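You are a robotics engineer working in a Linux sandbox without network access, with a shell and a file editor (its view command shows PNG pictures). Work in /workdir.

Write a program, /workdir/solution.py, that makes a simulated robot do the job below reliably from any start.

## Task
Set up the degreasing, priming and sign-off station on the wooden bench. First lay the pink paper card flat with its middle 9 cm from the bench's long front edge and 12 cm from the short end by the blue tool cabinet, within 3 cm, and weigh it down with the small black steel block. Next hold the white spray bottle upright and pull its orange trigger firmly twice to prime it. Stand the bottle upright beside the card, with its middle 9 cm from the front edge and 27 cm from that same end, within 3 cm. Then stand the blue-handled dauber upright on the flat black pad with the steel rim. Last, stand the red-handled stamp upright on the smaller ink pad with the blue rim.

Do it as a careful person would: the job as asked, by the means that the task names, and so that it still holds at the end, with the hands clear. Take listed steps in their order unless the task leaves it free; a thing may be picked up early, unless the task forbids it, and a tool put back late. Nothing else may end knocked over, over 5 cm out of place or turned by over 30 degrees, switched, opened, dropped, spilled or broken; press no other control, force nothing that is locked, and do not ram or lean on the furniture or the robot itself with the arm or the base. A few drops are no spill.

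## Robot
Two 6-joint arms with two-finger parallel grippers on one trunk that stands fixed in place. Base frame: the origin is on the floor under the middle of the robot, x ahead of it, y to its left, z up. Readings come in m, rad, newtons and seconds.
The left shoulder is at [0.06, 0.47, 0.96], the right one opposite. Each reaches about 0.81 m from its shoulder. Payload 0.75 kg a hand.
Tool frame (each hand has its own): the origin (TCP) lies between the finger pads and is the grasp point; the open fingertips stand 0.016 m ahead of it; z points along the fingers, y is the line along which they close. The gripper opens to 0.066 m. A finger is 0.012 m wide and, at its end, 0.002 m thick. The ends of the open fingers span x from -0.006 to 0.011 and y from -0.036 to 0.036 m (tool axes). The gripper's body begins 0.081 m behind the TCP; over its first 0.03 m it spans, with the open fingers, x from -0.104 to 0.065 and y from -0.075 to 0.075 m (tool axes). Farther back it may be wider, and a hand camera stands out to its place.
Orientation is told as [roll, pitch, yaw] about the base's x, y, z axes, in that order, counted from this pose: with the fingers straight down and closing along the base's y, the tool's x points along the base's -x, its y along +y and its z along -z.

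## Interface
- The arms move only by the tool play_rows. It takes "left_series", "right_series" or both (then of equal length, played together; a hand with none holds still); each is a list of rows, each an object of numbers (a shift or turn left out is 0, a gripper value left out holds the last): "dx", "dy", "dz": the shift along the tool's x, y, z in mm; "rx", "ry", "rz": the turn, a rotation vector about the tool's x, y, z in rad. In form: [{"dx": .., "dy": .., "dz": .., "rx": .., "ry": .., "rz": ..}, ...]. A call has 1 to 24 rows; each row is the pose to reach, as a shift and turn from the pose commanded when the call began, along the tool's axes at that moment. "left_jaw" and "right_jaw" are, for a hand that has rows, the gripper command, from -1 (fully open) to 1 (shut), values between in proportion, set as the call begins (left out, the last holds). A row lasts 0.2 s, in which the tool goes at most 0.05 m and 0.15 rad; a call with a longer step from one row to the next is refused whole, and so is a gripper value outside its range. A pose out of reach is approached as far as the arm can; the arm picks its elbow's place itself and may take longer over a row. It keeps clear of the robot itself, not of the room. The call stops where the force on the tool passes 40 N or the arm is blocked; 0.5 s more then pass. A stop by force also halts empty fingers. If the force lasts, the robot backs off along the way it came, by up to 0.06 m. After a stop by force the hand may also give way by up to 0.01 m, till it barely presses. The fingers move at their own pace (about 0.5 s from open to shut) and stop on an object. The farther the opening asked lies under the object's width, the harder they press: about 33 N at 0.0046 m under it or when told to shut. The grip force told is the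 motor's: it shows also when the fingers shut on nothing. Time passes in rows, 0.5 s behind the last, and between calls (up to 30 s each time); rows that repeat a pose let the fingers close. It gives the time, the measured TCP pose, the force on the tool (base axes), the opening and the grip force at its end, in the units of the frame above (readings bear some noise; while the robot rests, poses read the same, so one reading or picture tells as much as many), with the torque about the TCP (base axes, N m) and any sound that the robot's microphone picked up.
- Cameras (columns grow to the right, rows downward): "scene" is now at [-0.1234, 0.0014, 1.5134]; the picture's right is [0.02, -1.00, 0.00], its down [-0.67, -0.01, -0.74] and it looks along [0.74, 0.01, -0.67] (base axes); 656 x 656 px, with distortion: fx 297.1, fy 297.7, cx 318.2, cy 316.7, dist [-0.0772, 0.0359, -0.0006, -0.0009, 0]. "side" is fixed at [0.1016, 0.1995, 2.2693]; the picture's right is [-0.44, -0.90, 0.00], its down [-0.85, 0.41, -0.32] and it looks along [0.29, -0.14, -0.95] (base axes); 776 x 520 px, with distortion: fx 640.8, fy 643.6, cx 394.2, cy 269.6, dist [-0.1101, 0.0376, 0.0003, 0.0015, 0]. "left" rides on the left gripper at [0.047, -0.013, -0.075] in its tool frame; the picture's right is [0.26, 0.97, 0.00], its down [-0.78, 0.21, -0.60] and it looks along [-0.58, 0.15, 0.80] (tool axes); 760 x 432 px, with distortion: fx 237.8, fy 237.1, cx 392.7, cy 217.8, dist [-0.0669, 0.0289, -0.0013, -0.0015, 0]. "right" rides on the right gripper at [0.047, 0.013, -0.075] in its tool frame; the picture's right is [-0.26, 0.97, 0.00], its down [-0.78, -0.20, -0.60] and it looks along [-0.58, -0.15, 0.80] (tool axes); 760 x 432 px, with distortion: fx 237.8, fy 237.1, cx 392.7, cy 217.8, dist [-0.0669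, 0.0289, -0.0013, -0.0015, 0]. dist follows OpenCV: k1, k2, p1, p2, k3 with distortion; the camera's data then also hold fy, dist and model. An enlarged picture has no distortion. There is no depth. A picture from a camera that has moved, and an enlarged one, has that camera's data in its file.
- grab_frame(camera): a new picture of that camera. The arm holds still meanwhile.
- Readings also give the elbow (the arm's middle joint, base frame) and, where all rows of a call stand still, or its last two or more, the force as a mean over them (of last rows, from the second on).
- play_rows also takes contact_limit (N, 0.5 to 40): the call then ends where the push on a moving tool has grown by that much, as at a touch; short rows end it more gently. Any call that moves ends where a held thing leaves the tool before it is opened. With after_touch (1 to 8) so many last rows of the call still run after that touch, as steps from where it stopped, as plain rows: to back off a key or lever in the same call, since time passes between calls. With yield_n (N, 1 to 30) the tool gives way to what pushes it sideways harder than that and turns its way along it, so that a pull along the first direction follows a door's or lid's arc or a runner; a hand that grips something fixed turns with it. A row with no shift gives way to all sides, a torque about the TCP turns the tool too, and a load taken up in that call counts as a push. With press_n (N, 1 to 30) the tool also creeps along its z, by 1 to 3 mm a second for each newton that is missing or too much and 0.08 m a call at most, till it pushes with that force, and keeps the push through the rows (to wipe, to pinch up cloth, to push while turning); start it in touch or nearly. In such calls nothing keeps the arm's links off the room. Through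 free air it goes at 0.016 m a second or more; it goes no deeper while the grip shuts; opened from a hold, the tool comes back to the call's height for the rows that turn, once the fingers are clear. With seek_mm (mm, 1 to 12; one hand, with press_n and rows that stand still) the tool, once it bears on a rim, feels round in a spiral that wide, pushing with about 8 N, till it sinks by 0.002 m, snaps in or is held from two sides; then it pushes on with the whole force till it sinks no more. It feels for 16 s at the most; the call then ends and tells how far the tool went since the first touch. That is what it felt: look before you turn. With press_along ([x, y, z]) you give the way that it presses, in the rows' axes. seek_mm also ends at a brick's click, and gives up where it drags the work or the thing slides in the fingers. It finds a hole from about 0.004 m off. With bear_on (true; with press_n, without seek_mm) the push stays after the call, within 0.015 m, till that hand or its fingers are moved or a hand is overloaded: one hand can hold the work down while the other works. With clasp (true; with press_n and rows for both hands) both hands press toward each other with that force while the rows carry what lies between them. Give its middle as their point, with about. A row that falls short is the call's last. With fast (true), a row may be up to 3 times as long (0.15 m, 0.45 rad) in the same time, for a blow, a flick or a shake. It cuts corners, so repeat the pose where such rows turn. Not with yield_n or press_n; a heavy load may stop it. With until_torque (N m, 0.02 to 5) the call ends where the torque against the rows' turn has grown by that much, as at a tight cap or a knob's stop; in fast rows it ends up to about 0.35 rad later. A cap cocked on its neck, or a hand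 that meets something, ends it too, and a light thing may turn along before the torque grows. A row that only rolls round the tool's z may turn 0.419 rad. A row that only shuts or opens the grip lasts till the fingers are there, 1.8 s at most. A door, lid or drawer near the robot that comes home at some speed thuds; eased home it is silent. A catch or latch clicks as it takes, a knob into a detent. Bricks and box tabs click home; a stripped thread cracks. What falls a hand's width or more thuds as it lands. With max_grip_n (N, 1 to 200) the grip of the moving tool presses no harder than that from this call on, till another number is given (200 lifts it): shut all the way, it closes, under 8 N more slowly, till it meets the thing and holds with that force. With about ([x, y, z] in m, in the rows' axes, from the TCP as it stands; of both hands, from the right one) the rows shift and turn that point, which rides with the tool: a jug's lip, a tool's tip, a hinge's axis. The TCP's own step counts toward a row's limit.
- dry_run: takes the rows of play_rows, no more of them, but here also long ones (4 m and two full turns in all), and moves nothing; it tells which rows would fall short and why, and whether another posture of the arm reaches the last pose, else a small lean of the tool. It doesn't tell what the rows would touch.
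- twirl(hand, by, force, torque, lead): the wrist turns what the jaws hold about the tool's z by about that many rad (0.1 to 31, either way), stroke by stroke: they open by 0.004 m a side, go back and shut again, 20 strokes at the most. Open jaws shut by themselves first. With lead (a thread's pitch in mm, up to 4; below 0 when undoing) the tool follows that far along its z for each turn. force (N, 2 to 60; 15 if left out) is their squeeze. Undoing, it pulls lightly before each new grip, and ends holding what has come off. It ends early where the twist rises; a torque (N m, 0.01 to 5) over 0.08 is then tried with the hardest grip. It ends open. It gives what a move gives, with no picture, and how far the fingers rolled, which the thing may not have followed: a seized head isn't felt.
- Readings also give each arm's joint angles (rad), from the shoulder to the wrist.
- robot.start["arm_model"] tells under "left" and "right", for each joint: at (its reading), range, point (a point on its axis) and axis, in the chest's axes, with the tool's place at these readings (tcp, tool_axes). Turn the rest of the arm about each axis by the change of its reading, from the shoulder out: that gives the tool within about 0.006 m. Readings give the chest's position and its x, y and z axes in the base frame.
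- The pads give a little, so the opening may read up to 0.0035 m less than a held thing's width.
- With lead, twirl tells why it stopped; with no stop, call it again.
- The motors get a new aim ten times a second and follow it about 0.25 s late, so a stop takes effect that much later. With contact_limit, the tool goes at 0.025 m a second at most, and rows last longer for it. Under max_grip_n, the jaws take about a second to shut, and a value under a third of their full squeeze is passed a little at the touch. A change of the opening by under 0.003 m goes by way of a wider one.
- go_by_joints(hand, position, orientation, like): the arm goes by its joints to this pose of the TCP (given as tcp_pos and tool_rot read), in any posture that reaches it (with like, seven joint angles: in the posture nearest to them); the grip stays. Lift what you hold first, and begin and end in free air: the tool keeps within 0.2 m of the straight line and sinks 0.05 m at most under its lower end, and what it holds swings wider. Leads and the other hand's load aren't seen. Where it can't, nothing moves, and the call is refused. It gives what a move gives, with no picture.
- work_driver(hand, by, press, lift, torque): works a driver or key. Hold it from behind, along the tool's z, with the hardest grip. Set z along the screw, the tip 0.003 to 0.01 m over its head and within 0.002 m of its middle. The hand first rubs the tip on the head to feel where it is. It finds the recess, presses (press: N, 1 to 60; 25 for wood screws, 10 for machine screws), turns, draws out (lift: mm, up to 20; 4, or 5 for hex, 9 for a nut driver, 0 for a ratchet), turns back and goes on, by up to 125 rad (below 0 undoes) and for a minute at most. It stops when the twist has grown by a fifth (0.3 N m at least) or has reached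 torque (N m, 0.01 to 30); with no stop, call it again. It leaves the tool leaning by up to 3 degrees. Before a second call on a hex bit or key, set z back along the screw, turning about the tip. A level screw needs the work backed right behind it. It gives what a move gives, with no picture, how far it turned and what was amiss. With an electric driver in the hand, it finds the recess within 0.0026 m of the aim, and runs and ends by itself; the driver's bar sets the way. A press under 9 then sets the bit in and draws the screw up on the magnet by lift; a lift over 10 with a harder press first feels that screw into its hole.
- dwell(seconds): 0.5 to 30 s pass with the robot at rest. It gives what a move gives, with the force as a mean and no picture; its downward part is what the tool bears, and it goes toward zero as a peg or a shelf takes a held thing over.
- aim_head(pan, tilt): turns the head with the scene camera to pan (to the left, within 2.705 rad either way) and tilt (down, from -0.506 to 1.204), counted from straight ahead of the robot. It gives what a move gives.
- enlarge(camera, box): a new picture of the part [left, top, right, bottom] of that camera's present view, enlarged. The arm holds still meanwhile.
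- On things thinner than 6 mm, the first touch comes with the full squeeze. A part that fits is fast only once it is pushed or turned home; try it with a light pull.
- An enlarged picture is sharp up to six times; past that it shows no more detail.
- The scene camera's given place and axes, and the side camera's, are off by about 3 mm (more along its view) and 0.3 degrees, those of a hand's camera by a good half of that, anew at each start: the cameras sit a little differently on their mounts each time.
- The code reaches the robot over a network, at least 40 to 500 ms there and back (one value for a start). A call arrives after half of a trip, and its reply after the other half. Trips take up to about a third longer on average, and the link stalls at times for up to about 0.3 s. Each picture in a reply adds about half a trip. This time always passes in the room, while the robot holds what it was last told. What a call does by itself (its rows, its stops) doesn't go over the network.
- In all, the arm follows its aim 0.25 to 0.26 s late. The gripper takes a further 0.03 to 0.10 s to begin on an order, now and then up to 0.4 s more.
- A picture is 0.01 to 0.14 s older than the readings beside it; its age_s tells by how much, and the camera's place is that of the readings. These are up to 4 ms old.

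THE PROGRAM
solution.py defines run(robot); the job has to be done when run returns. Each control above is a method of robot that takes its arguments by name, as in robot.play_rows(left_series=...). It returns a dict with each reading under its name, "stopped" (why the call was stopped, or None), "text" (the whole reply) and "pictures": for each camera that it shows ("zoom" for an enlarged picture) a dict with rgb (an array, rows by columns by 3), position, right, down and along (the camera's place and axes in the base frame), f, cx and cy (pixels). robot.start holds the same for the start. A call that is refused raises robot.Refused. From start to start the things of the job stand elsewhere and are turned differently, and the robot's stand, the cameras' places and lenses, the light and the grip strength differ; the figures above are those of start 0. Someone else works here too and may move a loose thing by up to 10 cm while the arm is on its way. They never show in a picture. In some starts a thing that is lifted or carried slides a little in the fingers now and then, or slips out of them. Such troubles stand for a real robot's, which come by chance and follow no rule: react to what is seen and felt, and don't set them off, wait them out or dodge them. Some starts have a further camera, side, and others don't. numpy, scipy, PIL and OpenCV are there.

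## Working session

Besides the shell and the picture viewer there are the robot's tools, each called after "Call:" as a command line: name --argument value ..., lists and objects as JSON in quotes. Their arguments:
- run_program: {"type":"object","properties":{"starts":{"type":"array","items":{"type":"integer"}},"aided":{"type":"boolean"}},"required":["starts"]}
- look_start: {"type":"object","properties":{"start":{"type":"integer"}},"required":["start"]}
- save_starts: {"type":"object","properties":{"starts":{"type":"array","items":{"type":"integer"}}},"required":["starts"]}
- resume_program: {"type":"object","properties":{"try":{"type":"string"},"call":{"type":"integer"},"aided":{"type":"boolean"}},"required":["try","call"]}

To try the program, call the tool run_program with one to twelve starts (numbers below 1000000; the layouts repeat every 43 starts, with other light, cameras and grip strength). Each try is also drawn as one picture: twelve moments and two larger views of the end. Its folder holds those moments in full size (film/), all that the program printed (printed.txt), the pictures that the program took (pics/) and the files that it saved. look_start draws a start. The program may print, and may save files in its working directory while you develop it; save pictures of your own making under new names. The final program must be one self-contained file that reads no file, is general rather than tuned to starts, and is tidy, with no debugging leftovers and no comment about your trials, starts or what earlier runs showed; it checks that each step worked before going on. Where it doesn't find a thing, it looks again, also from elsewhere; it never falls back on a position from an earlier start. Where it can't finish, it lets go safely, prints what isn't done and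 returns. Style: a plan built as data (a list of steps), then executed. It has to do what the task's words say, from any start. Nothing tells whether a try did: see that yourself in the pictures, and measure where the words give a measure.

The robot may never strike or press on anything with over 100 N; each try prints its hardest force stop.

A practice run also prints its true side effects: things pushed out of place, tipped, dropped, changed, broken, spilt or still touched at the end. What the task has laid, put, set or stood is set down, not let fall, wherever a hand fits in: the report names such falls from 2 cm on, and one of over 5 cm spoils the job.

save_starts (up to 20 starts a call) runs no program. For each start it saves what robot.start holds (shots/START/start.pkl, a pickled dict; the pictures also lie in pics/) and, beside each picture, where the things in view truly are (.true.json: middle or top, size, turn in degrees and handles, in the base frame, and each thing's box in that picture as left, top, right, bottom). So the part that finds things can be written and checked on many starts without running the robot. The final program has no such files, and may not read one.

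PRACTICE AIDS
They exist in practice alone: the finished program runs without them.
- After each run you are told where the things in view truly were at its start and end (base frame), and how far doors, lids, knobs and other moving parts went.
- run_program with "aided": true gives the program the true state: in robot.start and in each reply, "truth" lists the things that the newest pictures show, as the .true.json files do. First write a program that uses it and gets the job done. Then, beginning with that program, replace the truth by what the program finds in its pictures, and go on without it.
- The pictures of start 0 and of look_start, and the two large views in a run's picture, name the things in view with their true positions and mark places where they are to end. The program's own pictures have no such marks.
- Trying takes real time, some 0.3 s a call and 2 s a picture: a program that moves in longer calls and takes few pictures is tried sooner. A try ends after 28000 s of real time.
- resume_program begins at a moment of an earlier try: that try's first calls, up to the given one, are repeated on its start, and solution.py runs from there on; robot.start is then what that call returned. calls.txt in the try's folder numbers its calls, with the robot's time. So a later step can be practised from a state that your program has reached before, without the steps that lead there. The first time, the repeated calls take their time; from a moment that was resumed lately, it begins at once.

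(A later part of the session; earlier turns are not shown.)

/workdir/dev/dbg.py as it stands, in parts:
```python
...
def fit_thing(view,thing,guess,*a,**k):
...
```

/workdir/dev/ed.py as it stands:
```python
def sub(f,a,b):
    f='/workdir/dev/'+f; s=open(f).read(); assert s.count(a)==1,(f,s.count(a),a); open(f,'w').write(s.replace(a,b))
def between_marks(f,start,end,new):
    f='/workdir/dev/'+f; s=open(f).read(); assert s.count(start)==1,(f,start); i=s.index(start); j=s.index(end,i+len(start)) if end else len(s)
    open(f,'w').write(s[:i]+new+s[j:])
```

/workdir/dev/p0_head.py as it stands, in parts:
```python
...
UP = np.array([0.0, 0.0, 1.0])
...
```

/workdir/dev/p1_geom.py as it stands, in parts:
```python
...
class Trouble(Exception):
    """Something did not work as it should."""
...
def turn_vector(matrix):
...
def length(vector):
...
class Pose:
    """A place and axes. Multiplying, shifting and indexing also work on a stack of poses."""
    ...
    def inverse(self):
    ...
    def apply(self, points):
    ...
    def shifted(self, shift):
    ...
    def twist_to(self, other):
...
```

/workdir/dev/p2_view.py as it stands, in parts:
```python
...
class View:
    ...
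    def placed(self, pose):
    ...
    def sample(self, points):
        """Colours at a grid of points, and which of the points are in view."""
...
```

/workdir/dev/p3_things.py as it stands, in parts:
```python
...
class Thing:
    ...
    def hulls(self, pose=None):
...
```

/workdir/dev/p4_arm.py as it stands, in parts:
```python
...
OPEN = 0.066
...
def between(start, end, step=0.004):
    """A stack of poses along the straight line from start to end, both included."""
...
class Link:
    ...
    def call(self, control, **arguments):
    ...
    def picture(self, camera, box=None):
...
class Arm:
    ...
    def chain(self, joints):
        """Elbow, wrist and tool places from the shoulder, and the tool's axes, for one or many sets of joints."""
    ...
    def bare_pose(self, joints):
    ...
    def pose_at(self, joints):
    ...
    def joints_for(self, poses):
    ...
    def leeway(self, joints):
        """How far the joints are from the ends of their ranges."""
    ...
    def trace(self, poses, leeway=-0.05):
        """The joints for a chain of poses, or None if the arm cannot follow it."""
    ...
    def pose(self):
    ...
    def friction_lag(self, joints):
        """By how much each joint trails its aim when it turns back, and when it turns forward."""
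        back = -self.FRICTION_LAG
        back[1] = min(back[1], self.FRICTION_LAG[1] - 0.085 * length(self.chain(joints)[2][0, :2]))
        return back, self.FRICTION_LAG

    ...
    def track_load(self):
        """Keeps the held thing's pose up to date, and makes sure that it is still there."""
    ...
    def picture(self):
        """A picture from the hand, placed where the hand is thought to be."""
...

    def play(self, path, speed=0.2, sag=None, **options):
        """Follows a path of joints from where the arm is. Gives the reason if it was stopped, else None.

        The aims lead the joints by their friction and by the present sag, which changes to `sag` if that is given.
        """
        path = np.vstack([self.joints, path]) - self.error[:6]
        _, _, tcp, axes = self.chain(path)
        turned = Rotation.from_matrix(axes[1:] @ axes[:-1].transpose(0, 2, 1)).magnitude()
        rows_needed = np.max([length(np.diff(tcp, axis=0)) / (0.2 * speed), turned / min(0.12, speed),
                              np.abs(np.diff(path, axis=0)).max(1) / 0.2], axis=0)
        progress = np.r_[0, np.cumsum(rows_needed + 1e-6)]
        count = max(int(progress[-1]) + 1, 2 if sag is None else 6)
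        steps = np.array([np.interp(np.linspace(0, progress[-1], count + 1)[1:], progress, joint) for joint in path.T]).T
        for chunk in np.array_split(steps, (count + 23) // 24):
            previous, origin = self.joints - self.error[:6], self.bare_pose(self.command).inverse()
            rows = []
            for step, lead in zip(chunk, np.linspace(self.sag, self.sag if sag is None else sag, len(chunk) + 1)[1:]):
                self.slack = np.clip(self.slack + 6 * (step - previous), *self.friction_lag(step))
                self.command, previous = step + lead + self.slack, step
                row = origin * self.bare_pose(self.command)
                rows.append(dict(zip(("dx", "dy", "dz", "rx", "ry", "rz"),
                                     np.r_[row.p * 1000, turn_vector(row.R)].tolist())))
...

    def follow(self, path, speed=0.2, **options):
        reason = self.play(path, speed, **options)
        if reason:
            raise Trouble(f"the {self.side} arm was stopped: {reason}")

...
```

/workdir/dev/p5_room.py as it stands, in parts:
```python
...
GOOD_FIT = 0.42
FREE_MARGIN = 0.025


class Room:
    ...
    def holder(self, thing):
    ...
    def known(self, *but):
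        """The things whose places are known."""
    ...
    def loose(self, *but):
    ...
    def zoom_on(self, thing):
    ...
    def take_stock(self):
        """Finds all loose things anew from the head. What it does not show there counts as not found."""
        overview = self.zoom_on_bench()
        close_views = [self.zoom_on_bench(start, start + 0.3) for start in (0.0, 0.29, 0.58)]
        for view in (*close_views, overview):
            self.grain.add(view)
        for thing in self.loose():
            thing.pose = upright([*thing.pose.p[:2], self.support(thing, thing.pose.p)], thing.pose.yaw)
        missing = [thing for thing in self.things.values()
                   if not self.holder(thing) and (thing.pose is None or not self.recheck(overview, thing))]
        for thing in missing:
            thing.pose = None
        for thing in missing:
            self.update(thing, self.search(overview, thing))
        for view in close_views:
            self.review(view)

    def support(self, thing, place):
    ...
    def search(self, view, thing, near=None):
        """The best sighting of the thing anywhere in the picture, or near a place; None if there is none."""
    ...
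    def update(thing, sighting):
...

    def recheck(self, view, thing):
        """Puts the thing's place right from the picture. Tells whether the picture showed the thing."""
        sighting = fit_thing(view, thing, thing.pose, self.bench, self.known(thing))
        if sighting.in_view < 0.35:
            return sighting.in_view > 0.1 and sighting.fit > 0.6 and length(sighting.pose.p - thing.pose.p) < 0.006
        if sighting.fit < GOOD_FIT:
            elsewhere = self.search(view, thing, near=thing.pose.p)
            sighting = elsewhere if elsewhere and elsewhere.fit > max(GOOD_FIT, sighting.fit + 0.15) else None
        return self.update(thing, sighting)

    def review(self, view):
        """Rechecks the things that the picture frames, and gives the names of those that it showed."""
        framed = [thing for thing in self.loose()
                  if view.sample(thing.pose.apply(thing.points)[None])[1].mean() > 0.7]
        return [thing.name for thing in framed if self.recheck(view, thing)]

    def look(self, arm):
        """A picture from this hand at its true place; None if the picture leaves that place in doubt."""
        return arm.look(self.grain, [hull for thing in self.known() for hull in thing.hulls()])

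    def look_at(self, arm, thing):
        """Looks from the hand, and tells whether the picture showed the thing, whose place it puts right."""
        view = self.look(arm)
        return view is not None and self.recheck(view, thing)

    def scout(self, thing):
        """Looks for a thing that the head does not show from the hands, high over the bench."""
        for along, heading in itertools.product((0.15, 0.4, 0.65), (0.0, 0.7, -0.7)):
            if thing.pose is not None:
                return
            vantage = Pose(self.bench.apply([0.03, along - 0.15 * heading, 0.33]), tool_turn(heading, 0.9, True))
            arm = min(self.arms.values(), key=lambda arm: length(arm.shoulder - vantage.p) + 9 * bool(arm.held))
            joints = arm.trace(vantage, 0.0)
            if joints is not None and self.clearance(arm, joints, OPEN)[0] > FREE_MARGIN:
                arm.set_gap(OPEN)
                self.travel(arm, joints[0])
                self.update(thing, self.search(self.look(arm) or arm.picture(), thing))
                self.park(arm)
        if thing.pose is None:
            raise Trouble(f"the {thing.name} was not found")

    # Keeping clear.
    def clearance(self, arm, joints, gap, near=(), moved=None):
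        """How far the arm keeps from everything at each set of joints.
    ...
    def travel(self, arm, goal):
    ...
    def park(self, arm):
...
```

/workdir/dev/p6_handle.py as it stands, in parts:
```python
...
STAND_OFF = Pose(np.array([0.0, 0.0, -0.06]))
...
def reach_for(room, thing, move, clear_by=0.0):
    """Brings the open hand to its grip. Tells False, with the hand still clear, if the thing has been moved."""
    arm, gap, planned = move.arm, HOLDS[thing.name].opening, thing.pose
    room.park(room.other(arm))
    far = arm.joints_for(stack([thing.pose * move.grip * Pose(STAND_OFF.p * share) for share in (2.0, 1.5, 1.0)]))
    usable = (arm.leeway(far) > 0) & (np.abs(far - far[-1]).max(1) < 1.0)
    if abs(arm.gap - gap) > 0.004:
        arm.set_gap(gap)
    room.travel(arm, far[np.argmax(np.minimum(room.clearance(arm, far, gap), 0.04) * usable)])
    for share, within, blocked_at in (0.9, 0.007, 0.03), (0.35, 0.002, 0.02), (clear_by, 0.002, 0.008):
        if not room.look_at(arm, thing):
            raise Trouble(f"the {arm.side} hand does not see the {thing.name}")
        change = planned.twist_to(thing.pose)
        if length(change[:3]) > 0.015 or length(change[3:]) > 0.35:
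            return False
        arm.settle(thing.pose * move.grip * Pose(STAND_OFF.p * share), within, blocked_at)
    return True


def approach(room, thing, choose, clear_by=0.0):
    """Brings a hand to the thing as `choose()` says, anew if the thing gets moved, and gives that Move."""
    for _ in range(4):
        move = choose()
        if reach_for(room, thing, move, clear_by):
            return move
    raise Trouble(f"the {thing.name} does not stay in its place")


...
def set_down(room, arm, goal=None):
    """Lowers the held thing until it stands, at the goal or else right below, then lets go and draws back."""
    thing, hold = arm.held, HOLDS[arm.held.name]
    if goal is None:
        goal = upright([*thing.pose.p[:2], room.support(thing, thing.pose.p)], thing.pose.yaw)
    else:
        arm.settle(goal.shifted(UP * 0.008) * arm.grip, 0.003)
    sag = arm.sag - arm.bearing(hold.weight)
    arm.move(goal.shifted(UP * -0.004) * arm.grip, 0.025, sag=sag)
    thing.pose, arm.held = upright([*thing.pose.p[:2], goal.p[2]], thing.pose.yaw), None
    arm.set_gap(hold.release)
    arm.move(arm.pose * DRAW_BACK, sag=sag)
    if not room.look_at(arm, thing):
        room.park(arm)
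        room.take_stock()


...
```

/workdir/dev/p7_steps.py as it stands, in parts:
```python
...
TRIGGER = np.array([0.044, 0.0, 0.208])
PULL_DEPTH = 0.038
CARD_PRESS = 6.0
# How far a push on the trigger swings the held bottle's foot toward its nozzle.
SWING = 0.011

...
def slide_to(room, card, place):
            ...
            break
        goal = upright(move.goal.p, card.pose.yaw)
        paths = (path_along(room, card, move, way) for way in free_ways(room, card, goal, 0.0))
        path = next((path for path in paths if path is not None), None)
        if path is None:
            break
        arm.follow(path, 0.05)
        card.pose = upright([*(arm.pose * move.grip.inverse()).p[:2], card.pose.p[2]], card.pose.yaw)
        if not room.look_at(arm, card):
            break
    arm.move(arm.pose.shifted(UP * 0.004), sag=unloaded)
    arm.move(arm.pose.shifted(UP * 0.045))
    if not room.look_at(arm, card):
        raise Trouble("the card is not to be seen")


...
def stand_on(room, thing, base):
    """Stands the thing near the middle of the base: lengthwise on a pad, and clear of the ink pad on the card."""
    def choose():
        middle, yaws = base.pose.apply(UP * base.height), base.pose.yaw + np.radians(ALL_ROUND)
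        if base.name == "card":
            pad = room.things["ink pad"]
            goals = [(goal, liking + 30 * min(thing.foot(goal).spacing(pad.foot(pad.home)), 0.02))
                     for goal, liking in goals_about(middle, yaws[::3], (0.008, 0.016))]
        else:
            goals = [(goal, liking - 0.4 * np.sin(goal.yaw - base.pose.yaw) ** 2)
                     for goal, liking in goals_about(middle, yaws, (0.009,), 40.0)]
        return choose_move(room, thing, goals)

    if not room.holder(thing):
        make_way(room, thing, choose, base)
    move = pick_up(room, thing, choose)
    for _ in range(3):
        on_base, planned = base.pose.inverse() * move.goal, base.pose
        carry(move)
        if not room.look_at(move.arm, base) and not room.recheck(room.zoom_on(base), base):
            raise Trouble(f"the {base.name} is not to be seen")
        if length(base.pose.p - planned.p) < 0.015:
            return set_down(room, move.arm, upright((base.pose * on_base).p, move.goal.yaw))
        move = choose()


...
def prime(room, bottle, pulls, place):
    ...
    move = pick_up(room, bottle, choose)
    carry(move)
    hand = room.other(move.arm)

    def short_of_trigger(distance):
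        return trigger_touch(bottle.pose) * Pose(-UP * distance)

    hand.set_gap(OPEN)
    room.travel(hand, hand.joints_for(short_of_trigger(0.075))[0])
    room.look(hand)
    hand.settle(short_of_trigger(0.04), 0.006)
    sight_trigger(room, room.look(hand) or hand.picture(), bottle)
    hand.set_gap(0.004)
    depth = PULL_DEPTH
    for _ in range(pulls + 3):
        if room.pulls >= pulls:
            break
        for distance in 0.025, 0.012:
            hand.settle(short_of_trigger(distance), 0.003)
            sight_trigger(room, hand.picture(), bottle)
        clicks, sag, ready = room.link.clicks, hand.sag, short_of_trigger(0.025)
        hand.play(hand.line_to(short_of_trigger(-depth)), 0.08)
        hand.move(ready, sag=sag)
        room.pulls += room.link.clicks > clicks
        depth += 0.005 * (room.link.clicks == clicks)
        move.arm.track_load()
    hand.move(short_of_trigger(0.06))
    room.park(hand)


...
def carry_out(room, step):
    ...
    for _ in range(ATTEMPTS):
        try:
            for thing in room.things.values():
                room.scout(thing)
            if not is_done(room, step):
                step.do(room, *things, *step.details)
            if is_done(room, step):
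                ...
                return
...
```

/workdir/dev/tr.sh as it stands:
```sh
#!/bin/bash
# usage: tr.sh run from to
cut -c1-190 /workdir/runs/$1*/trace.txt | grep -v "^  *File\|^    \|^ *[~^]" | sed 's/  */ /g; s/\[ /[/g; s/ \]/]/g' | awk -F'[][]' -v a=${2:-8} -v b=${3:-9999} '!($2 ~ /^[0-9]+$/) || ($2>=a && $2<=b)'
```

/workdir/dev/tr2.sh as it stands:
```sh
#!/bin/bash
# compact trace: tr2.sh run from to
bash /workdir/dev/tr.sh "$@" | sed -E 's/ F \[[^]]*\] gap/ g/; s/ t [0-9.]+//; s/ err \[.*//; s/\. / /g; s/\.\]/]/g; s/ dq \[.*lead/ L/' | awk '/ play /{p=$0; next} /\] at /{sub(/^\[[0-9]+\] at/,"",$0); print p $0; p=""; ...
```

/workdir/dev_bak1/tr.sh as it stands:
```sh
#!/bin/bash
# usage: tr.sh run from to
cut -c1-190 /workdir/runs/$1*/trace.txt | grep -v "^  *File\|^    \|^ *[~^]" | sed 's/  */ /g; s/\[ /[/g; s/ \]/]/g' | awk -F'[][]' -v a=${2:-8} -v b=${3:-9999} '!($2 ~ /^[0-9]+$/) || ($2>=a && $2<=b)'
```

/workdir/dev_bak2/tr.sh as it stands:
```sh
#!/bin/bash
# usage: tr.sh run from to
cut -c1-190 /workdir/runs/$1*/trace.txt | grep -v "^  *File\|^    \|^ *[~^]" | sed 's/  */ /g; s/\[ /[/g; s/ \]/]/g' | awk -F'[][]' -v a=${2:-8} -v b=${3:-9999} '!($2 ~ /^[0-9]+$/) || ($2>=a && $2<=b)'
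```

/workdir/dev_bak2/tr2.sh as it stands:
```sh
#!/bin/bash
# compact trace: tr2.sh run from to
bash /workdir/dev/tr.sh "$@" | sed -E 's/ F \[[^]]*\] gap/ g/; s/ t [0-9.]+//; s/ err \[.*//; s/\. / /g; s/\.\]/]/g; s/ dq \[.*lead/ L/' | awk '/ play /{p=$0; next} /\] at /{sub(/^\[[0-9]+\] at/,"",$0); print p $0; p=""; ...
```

View /workdir/m.png

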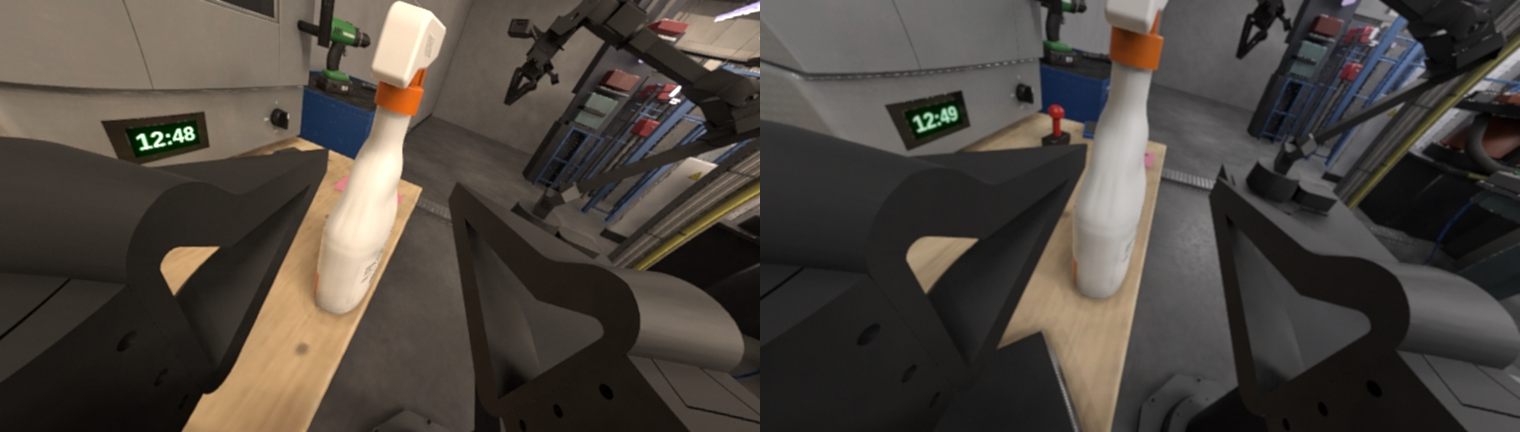

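```bash
cd /workdir; bash dev/tr2.sh 019_start4 128 140; echo; bash dev/tr2.sh 019_start2 112 141
```

```text
[128] play l 3 g 0.0498 0.1  [468 280.6 75.1] miss [0.6 -0.2 -1] [0 0 -0.4] L [1 16 7 -12 2 10]
[129] look left fix [-0.5 0.3 -0.7] [-0 0.1 0.1]
[129] fit dauber 0.69 1.0 moved [0 0] -2 true [2.8 -4.7]
[130] play l 2 g 0.0498 0.0  [476.2 291.8 59.9] miss [-1.2 0 -1.4] [0.3 0.3 0.1] L [-1 12 7 -12 -4 0]
[132] play l 2 g 0.0199 33.2  [475.4 292.1 79.5] miss [-1.7 -0.1 0.1] [-0.9 -0 0.7] L [1 -22 -14 -10 10 -2]
[132] choose dauber left head 46 tilt 45 top True turn -29 goal [122.5 572.9 19] lift 17.0 0.0
[133] play l 7 g 0.0199 32.8  [554.5 218.3 92.5] miss [-1.1 0.5 -2.8] [0.5 0.2 0.1] L [-1 15 -18 -5 -2 -4]
[134] look left fix [1.6 -0.6 -0] [-0 -0.1 -0.1]
[134] fit primer pad 0.97 0.08 moved [2 -0.9] 2 true [1 -8.2]
[135] fit primer pad 0.62 0.12 moved [-13.1 -18.9] 0 true [-14.1 -26.2]
[135] TROUBLE the primer pad is not to be seen
[136] play l 6 g 0.0199 33.3  [557.2 217.6 78.5] miss [1.2 -0.6 4.1] [0 -0.5 0] L [-2 16 6 -11 -7 6]
[138] play l 6 g 0.0403 0.0  [528.3 207.8 114.3] miss [1.2 -1.2 6.4] [-0.6 -0.2 -0.1] L [6 -26 12 -15 2 7]
[139] look left fix [-0.7 0.9 0.8] [0.1 0 0.1]
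[139] fit dauber 0.85 0.6 moved [0 -0.5] 28 true [3.1 -5.9]

[112] play r 2 g 0.0543 0.1  [652.7 -238.7 73.7] miss [1.1 0.6 1.1] [0.3 0 -0.2] L [-4 9 -19 -25 2 11]
[113] look right fix [0.3 -0 0.1] [-0.1 -0.1 0.1]
[113] fit stamp 0.91 0.98 moved [-0.1 0.2] -4 true [2.6 -4]
[114] play r 2 g 0.0543 0.1  [665.9 -227.4 65.2] miss [-0.3 -0.7 1.1] [-0.2 -0 0.4] L [5 11 -17 10 -13 -16]
[116] play r 2 g 0.0259 33.0  [668.1 -226.3 93.4] miss [1 -0 7.8] [0.2 -0.4 -0.1] L [4 -41 -5 -5 -10 -8]
[116] choose stamp right head 36 tilt 67 top True turn 20 goal [249.3 271.1 13] lift 17.0 0.0
[117] play r 14 g 0.026 32.5  [632.6 15 86.3] miss [-0.6 -1.6 -9.4] [-0.4 0.2 0.1] L [5 18 -38 -33 11 29]
[118] look right fix [1.3 2 0.1] [-0.4 -0.2 0]
[118] fit ink pad 0.6 0.21 moved [-2.3 0] 0 true [1.9 -1.8]
[119] play r 2 g 0.0259 33.3  [634.2 18.1 97.6] miss [1 1.5 11] [0.3 -0.6 0.2] L [1 -47 14 2 -15 -8]
[120] play r 2 g 0.0259 33.1  [632.7 16.2 90.7] miss [-0.4 -0.4 4] [0.5 -0.4 0.1] L [-0 -39 3 -19 -8 13]
[121] play r 2 g 0.0259 32.7  [632.6 16 80.9] miss [-0.6 -0.5 -5.8] [-0.5 0.3 -0.4] L [3 19 -26 -16 8 12]
[122] play r 2 g 0.0259 32.9  [632.6 17.3 81.8] miss [-0.6 0.7 -4.8] [-0.1 0.5 0.4] L [-1 11 -20 -14 -1 8]
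[123] play r 6 g 0.0259 33.5  [635 16.9 80.7] miss [1.8 0.3 6.1] [0.2 -0.4 -0.2] L [5 -4 15 6 -13 -13]
[125] play r 6 g 0.0441 0.0  [613.3 -18.5 109.5] miss [1.6 -1.2 10.9] [0.3 -0.9 -0.1] L [1 -34 5 -2 -12 -1]
[126] look right fix [-0.4 -0.8 0.2] [0.1 -0 -0.1]
[126] fit stamp 0.67 0.45 moved [0.4 2.2] 1 true [3.9 -0]
[126] DONE {'stamp': [252.0, 274.0], 'ink pad': [249.0, 271.0]}
[127] play r 21 g 0.0441 0.1  [276.2 -537 241.3] miss [3.8 -1.7 -3.6] [1.1 0.1 0.1] L [25 -12 3 -36 5 17]
[131] fit card 0.96 0.8 moved [1.8 0.5] 0 true [3.5 -2.9]
[131] fit bottle 0.85 0.63 moved [6.2 5] 6 true [3 2]
[131] fit stamp 0.8 0.28 moved [4.7 -1.4] -1 true [8.6 -1.4]
[131] fit dauber 0.8 0.56 moved [7.7 4] -26 true [8 5.6]
[131] fit ink pad 0.61 0.09 moved [-1.3 3.3] 0 true [1.9 1.6]
[131] fit primer pad 0.87 0.78 moved [2.1 -1.6] 1 true [6.4 1.3]
[131] fit block 0.81 1.0 moved [0 0] -2 true [2.4 -4.6]
[131] fit card 0.94 0.8 moved [-0.9 -0.4] -1 true [2.6 -3.3]
[131] fit stamp 0.88 0.37 moved [3.2 -1.6] -38 true [7.1 -1.6]
[131] fit block 0.8 1.0 moved [-0 -0.7] 2 true [2.4 -5.3]
[131] fit dauber 0.85 0.55 moved [0.3 -0.4] 0 true [8.3 5.2]
[131] fit primer pad 0.87 0.79 moved [-1.4 -0.4] 0 true [5 0.9]
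[131] fit dauber 0.85 0.56 moved [0 0] 2 true [8.3 5.2]
[131] fit primer pad 0.92 0.71 moved [0 -0.5] 0 true [5 0.4]
[131] STEP lay the card at its place
[134] play r 14 g 0.0659 0.1  [412.8 -98 333.8] miss [-2 4.6 3.8] [0.2 -0.9 0.2] L [4 7 3 -9 -7 2]
[135] look right fix [-1.8 0 1.6] [-0.3 0.1 0.3]
[137] play r 14 g 0.0659 0.1  [270.2 -537.9 244.4] miss [-1.7 -2.5 -1.8] [0.2 0.5 0.3] L [35 -11 2 -24 2 39]
[137] DONE {'card': [92.0, 117.0]}
[137] STEP weigh the card down with the block
[137] DONE {'card': [92.0, 117.0], 'block': [95.0, 116.0]}
[137] STEP put the ink pad back, if it was in the way
[137] DONE {'ink pad': [252.0, 272.0]}
[137] STEP hold the bottle upright and pull its trigger twice
[137] DONE {'bottle': [92.0, 289.0]}
[137] STEP stand the bottle beside the card
[137] DONE {'bottle': [92.0, 289.0]}
[137] STEP stand the dauber on the primer pad
[137] DONE {'dauber': [104.0, 562.0], 'primer pad': [98.0, 559.0]}
[137] STEP stand the stamp on the ink pad
[137] DONE {'stamp': [255.0, 272.0], 'ink pad': [252.0, 272.0]}
[141] fit card 0.96 0.8 moved [0.7 0] 0 true [3.3 -3.3]
[141] fit bottle 0.88 0.62 moved [0.5 0] 1 true [3.5 2]
[141] fit stamp 0.81 0.27 moved [1.2 0.5] 41 true [8.3 -1.1]
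[141] fit dauber 0.8 0.55 moved [-0.4 0.3] -3 true [7.9 5.5]
[141] fit ink pad -0.0 0.03 moved [-3.4 4.2] -3 true [2.8 3.6]
[141] fit primer pad 0.87 0.78 moved [1.3 1.3] 0 true [6.2 1.6]
[141] fit block 0.82 1.0 moved [0.4 0.3] -2 true [2.7 -4.9]
[141] fit card 0.94 0.8 moved [-0.5 0] 0 true [2.8 -3.3]
[141] fit stamp 0.88 0.37 moved [0 0] 3 true [7.1 -1.6]
[141] fit block 0.81 1.0 moved [-0.5 0] 0 true [2.2 -4.9]
[141] fit dauber 0.85 0.54 moved [-1.3 -1.3] -1 true [6.7 4.3]
[141] fit primer pad 0.84 0.79 moved [-2.5 -1] 3 true [3.8 0.6]
[141] fit dauber 0.85 0.56 moved [0.5 0] 2 true [7.2 4.3]
[141] fit primer pad 0.89 0.72 moved [-0.5 0] 0 true [3.3 0.6]
```

```bash
cd /workdir; grep -n "STEP" runs/019_start4/trace.txt | cut -c1-80; bash dev/tr2.sh 019_start4 88 121
```

```text
11:[7] STEP lay the card at its place
92:[45] STEP weigh the card down with the block
130:[63] STEP put the ink pad back, if it was in the way
172:[84] STEP hold the bottle upright and pull its trigger twice
234:[117] STEP stand the bottle beside the card
243:[121] STEP stand the dauber on the primer pad
297:[145] STEP stand the stamp on the ink pad
[88] look left fix [15 14.3 9.3] [-2.9 1.9 3.5]
[88] fit bottle 0.89 0.64 moved [-2.1 2.6] 3 true [-1.1 0.4]
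[89] play l 3 g 0.055 0.0  [516.9 80.1 188.6] miss [-0.8 0.2 -2.4] [0 0.4 -0.1] L [6 14 -20 0 -14 -9]
[90] look left fix [0.5 -0.4 -1.1] [-0 -0.2 -0.1]
[90] fit bottle 0.87 0.63 moved [0.3 -2] 0 true [-0.8 -1.7]
[91] play l 3 g 0.055 0.0  [535.8 50.6 189.9] miss [0.7 0.9 -1.1] [0.4 -0 -0.2] L [10 14 -19 8 -13 -11]
[92] look left fix [-0.2 0.1 1] [-0 0 0]
[92] fit bottle 0.89 0.52 moved [0.7 0.5] 1 true [-0.1 -1.2]
[93] play l 2 g 0.055 0.1  [546.3 31.1 189.9] miss [-0.4 -1.1 -1.1] [-0.1 -0.1 0.3] L [6 12 -21 -4 -12 0]
[95] play l 6 g 0.0285 33.0  [554.1 23.9 210.5] miss [-0.1 -2.3 -4] [0.5 0.2 -0.4] L [3 -18 -30 4 6 -3]
[95] choose bottle left head -57 tilt 90 top True turn -4 goal [90.3 281 0] lift 24.0 0.1
[96] play l 6 g 0.0285 33.6  [522.8 -70.8 224.2] miss [-1.2 -0.2 9.8] [-0.6 -0.6 0.3] L [-1 -9 -22 -7 14 8]
[98] play r 19 g 0.0659 0.1  [513.1 -191.2 245.4] miss [-7.4 16.7 -2.7] [-0.8 0.9 2.5] L [6 8 -8 0 -9 6]
[99] look right fix [-1.4 2.1 -1.5] [-0.1 0.3 0.4]
[100] play r 2 g 0.0659 0.1  [522.2 -172.8 244.8] miss [0.8 0.2 0.1] [-0.1 0 0] L [6 5 -2 3 -9 -8]
[101] look right fix [0.2 1.1 -0.6] [-0.1 0.1 -0.1]
[101] trigger moved [-2.5 0.1 -0] z 33.8 [(1, None, [0.933, 1.206]), (None, -0.0, None)]
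[103] play r 2 g 0.0035 0.1  [518.6 -159.3 238.4] miss [-0.7 -1.3 -4.8] [-0.2 0.5 0] L [7 -4 2 -2 -8 -0]
[104] play r 2 g 0.0035 0.1  [520.2 -158.6 245.4] miss [0.8 -0.5 2.1] [0.1 0.3 -0] L [8 -4 -6 -4 -10 -3]
[105] trigger moved [0.5 -0 -1.5] z 32.3 [(1, None, [0.933, 1.205]), (None, -0.0, None)]
[106] play r 2 g 0.0035 0.1  [518 -145.6 242.3] miss [-2.2 -0.4 1.8] [-0.2 -0.7 0.1] L [8 10 -11 2 -11 -4]
[107] trigger moved [-0.5 0 1] z 33.3 [(1, None, [0.933, 1.205]), (None, -0.0, None)]
[108] play r 4 g 0.0036 0.2 {'heard': 'click'} [529.9 -107 242.9] miss [9 -11.6 6.3] [0.6 -0.3 -1.7] L [32 16 -8 -6 -7 4]
[109] play r 6 g 0.0035 0.1  [518.9 -157.9 245.1] miss [-0.4 0.2 2.4] [0 -0.2 -0.2] L [1 -32 4 -8 1 -5]
[110] play r 2 g 0.0035 0.0  [522.3 -157.4 238] miss [0.9 -0.1 -2.4] [-0.1 -0.1 0.3] L [2 7 -8 3 -4 -0]
[111] trigger moved [-2.5 0.1 1] z 32.4 [(3, None, [0.928, 1.204]), (None, -0.0, None)]
[112] play r 2 g 0.0035 0.2  [520.2 -143.6 238.4] miss [0.9 0.7 -1.9] [-0 0.6 -0.2] L [7 -16 -9 2 -7 2]
[113] trigger moved [0.5 -0 -0.5] z 31.9 [(3, None, [0.928, 1.204]), (None, -0.0, None)]
[114] play r 4 g 0.0035 0.1 {'heard': 'click'} [528.9 -106.9 242.4] miss [8 -12.3 7.3] [0.5 -0.6 -1.5] L [32 14 -7 -8 -7 2]
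[115] play r 6 g 0.0035 0.1  [518.1 -157.2 245] miss [-1.3 0.1 4.1] [0.3 -0.4 0] L [0 -36 6 -12 1 -5]
[116] play r 3 g 0.0035 0.0  [519.1 -192.5 243.5] miss [0.1 -0.8 -0.1] [-0.3 -0.2 0.2] L [2 -36 12 -5 -4 -6]
[117] play r 19 g 0.0035 0.0  [265.5 -535.1 241.4] miss [-1.2 -1.7 -1.3] [1.1 -0.4 0.2] L [40 -11 5 -37 -0 26]
[117] DONE {'bottle': [88.0, 281.0]}
[117] STEP stand the bottle beside the card
[118] play l 8 g 0.0271 33.2  [524.5 -69.5 195.3] miss [-1.8 1.8 9.1] [-0.9 -0.8 0] L [-4 20 11 -14 1 8]
[120] play l 6 g 0.0451 0.1  [500.6 -26.3 192.9] miss [-2.1 4.4 9.2] [-0.4 -0.7 0.3] L [-3 -27 4 4 10 -4]
[121] look left fix [0.1 -0.1 0.3] [0.1 0 0]
[121] fit bottle 0.91 0.56 moved [3.5 -5.2] -3 true [-0.8 -1.3]
[121] DONE {'bottle': [92.0, 275.0]}
[121] STEP stand the dauber on the primer pad
[121] choose dauber left head 54 tilt 45 top True turn -37 goal [122.5 572.9 19] lift 17.0 0.8
[121] choose dauber left head 54 tilt 45 top True turn -37 goal [122.5 572.9 19] lift 17.0 0.6
```

```bash
cd /workdir; python3 - <<'EOF'
exec(open('/workdir/dev/ed.py').read())
between_marks('p4_arm.py','''        for chunk in np.array_split(steps, (count + 23) // 24):''','    def follow(self','''        for chunk in np.array_split(steps, (count + 21) // 22):
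            previous, slack, aims = self.joints - self.error[:6], self.slack, [self.command]
            for step, lead in zip(chunk, np.linspace(self.sag, self.sag if sag is None else sag, len(chunk) + 1)[1:]):
                slack, previous = np.clip(slack + 6 * (step - previous), *self.friction_lag(step)), step
                stride = self.bare_pose(aims[-1]).twist_to(self.bare_pose(step + lead + slack))
                parts = int(max(length(stride[:3]) / 0.046, length(stride[3:]) / 0.14)) + 1
                aims += list(np.linspace(aims[-1], step + lead + slack, parts + 1)[1:])
            for first in range(1, len(aims), 24):
                reason = self.send(aims[first:first + 24], slack)
                if reason:
                    return reason
        return None

    def send(self, aims, slack):
        """Plays one row for each set of joint aims. Gives the reason if the call was stopped, else None."""
        origin = self.bare_pose(self.command).inverse()
        rows = [dict(zip(("dx", "dy", "dz", "rx", "ry", "rz"), np.r_[row.p * 1000, turn_vector(row.R)].tolist()))
                for row in (origin * self.bare_pose(aim) for aim in aims)]
        reply = self.link.call("play_rows", **{f"{self.side}_series": rows})
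        reason = reply["stopped"] or next((key for key in reply if "out of reach" in key), None)
        self.command, self.slack = (self.joints - self.error[:6], np.zeros(6)) if reason else (aims[-1], slack)
        self.track_load()
        return reason

''')
between_marks('p4_arm.py','    def follow(self',None,'''    def follow(self, path, speed=0.2, sag=None):
        reason = self.play(path, speed, sag)
        if reason:
            raise Trouble(f"the {self.side} arm was stopped: {reason}")

    def line_to(self, pose):
        path = self.trace(between(self.pose, pose), leeway=-0.08)
        if path is None:
            raise Trouble(f"the {self.side} arm cannot go straight there")
        return path[1:]

    def move(self, pose, speed=0.06, sag=None):
        self.follow(self.line_to(pose), speed, sag)

    def settle(self, pose, within, blocked_at=0.03):
        """Goes straight to the pose and corrects until it is that near, along x, y and z. Backs off if it is blocked."""
        start, sag = self.pose, self.sag
        for _ in range(4):
            self.move(pose)
            miss = self.pose.p - pose.p
            if length(miss / within) < 1:
                return
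            if length(miss) > blocked_at:
                self.move(start, sag=sag)
                raise Trouble(f"something is in the way of the {self.side} hand")

    def set_gap(self, gap):
        self.link.call("play_rows", **{f"{self.side}_series": [{}], f"{self.side}_jaw": 1 - 2 * gap / OPEN})
''')
sub('p4_arm.py','def play(self, path, speed=0.2, sag=None, **options):','def play(self, path, speed=0.2, sag=None):')
sub('p4_arm.py','''        back[1] = min(back[1], self.FRICTION_LAG[1] - 0.085 * length(self.chain(joints)[2][0, :2]))
''','''        back[1] = self.FRICTION_LAG[1] - np.clip(0.08 * length(self.chain(joints)[2][0, :2]), 0.024, 0.046)
''')
# room
between_marks('p5_room.py','''        missing = [thing for thing in self.things.values()''','''        for thing in missing:
            thing.pose = None''','''        missing = [thing for thing in self.things.values()
                   if not self.holder(thing) and (thing.pose is None or self.recheck(overview, thing) == GONE)]
''')
sub('p5_room.py','''        """Finds all loose things anew from the head. What it does not show there counts as not found."""''','''        """Finds all loose things anew from the head, and from the hands what is then still missing."""''')
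sub('p5_room.py','''        for view in close_views:
            self.review(view)
''','''        for view, thing in itertools.product(close_views, self.loose()):
            if view.sample(thing.pose.apply(thing.points)[None])[1].mean() > 0.7:
                self.recheck(view, thing)
        for thing in missing:
            self.scout(thing)
''')
between_marks('p5_room.py','    def recheck(self','    def scout(self','''    def recheck(self, view, thing):
        """Puts the thing's place right from the picture. Tells whether it was SEEN, HIDDEN or GONE."""
        sighting = fit_thing(view, thing, thing.pose, self.bench, self.known(thing))
        if sighting.in_view < 0.05:
            return HIDDEN
        if sighting.in_view < 0.35:
            if sighting.fit > GOOD_FIT:
                return SEEN if length(sighting.pose.p - thing.pose.p) < 0.006 else HIDDEN
            return SEEN if self.update(thing, self.search(view, thing, near=thing.pose.p)) else HIDDEN
        if sighting.fit < GOOD_FIT:
            elsewhere = self.search(view, thing, near=thing.pose.p)
            sighting = elsewhere if elsewhere and elsewhere.fit > max(GOOD_FIT, sighting.fit + 0.15) else None
        return SEEN if self.update(thing, sighting) else GONE

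    def look(self, arm):
        """A picture from this hand at its true place; None if the picture leaves that place in doubt."""
        return arm.look(self.grain, [hull for thing in self.known() for hull in thing.hulls()])

    def look_at(self, arm, thing):
        """Rechecks the thing from the hand."""
        view = self.look(arm)
        return self.recheck(view, thing) if view else HIDDEN

    def take_bearings(self, arm, joints):
        """Finds out where the hand truly is, from places near these joints that show it much of the bench."""
        grain = self.grain.points[::12, ::12][self.grain.known[::12, ::12] > 0]
        view = arm.picture()
        trials = joints + self.random.uniform(-0.5, 0.5, (400, 6))
        trials = trials[(arm.leeway(trials) > 0.08) & (self.clearance(arm, trials, arm.gap) > 0.06)]
        shown = []
        for trial in trials:
            eye = arm.pose_at(trial) * arm.mount
            shown.append((view.placed(eye).sample(grain[None])[1] & (length(grain - eye.p) < 0.42)).sum())
        for trial in trials[np.argsort(shown)[:-4:-1]]:
            self.travel(arm, trial)
            if self.look(arm):
                return
        raise Trouble(f"the {arm.side} hand cannot tell where it is")

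    def look_from(self, arm, joints):
        """Goes to these joints and looks from the hand, after taking bearings if need be."""
        for bearings_first in (True,) if arm.last_fix is None else (False, True):
            if bearings_first:
                self.take_bearings(arm, joints)
            self.travel(arm, joints)
            view = self.look(arm)
            if view:
                return view
        raise Trouble(f"the {arm.side} hand cannot tell where it is")

''')
sub('p5_room.py','FREE_MARGIN = 0.025\n','FREE_MARGIN = 0.025\nSEEN, HIDDEN, GONE = "seen", "hidden", "gone"\n')
sub('p5_room.py','''        if thing.pose is None:
            raise Trouble(f"the {thing.name} was not found")
''','')
# handling
between_marks('p6_handle.py','''    room.travel(arm, far[np.argmax''','def approach','''    view = room.look_from(arm, far[np.argmax(np.minimum(room.clearance(arm, far, gap), 0.04) * usable)])
    for share, within, blocked_at in (0.9, 0.007, 0.03), (0.35, 0.0025, 0.02), (clear_by, 0.002, 0.008):
        sight = room.recheck(view, thing) if view else room.look_at(arm, thing)
        if sight == GONE:
            thing.pose = None
        if sight == GONE or (sight == HIDDEN and share > 0.3):
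            raise Trouble(f"the {arm.side} hand does not see the {thing.name}")
        change, view = planned.twist_to(thing.pose), None
        if length(change[:3]) > 0.015 or length(change[3:]) > 0.35:
            return False
        arm.settle(thing.pose * move.grip * Pose(STAND_OFF.p * share), within, blocked_at)
    return True


''')
sub('p6_handle.py','''        arm.settle(goal.shifted(UP * 0.008) * arm.grip, 0.003)
''','''        arm.settle(goal.shifted(UP * 0.012) * arm.grip, np.array([0.0025, 0.0025, 0.01]))
''')
sub('p6_handle.py','''    if not room.look_at(arm, thing):
        room.park(arm)
''','''    if room.look_at(arm, thing) != SEEN:
        room.park(arm)
''')
sub('p7_steps.py','''        if not room.look_at(arm, card):
            break''','''        if room.look_at(arm, card) != SEEN:
            break''')
sub('p7_steps.py','''    if not room.look_at(arm, card):
        raise''','''    if room.look_at(arm, card) != SEEN:
        raise''')
sub('p7_steps.py','''        if not room.look_at(move.arm, base) and not room.recheck(room.zoom_on(base), base):
            raise Trouble(f"the {base.name} is not to be seen")
''','''        if room.look_at(move.arm, base) != SEEN and room.recheck(room.zoom_on(base), base) == GONE:
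            raise Trouble(f"the {base.name} is no longer there")
''')
sub('p7_steps.py','''            for thing in room.things.values():
                room.scout(thing)
''','''            for thing in room.things.values():
                if thing.pose is None:
                    raise Trouble(f"the {thing.name} was not found")
''')
sub('p7_steps.py','PULL_DEPTH = 0.038','PULL_DEPTH = 0.043')
sub('p7_steps.py','SWING = 0.011','SWING = 0.008')
sub('p7_steps.py','hand.line_to(short_of_trigger(-depth))','hand.line_to(short_of_trigger(-depth).shifted(UP * -0.003))')
sub('p7_steps.py','''    room.travel(hand, hand.joints_for(short_of_trigger(0.075))[0])
    room.look(hand)
''','''    room.look_from(hand, hand.joints_for(short_of_trigger(0.075))[0])
''')
EOF
grep -n "stay(\|review(" dev/p*.py; bash dev/build.sh dev/dbg.py
```

```text
(no output)
```

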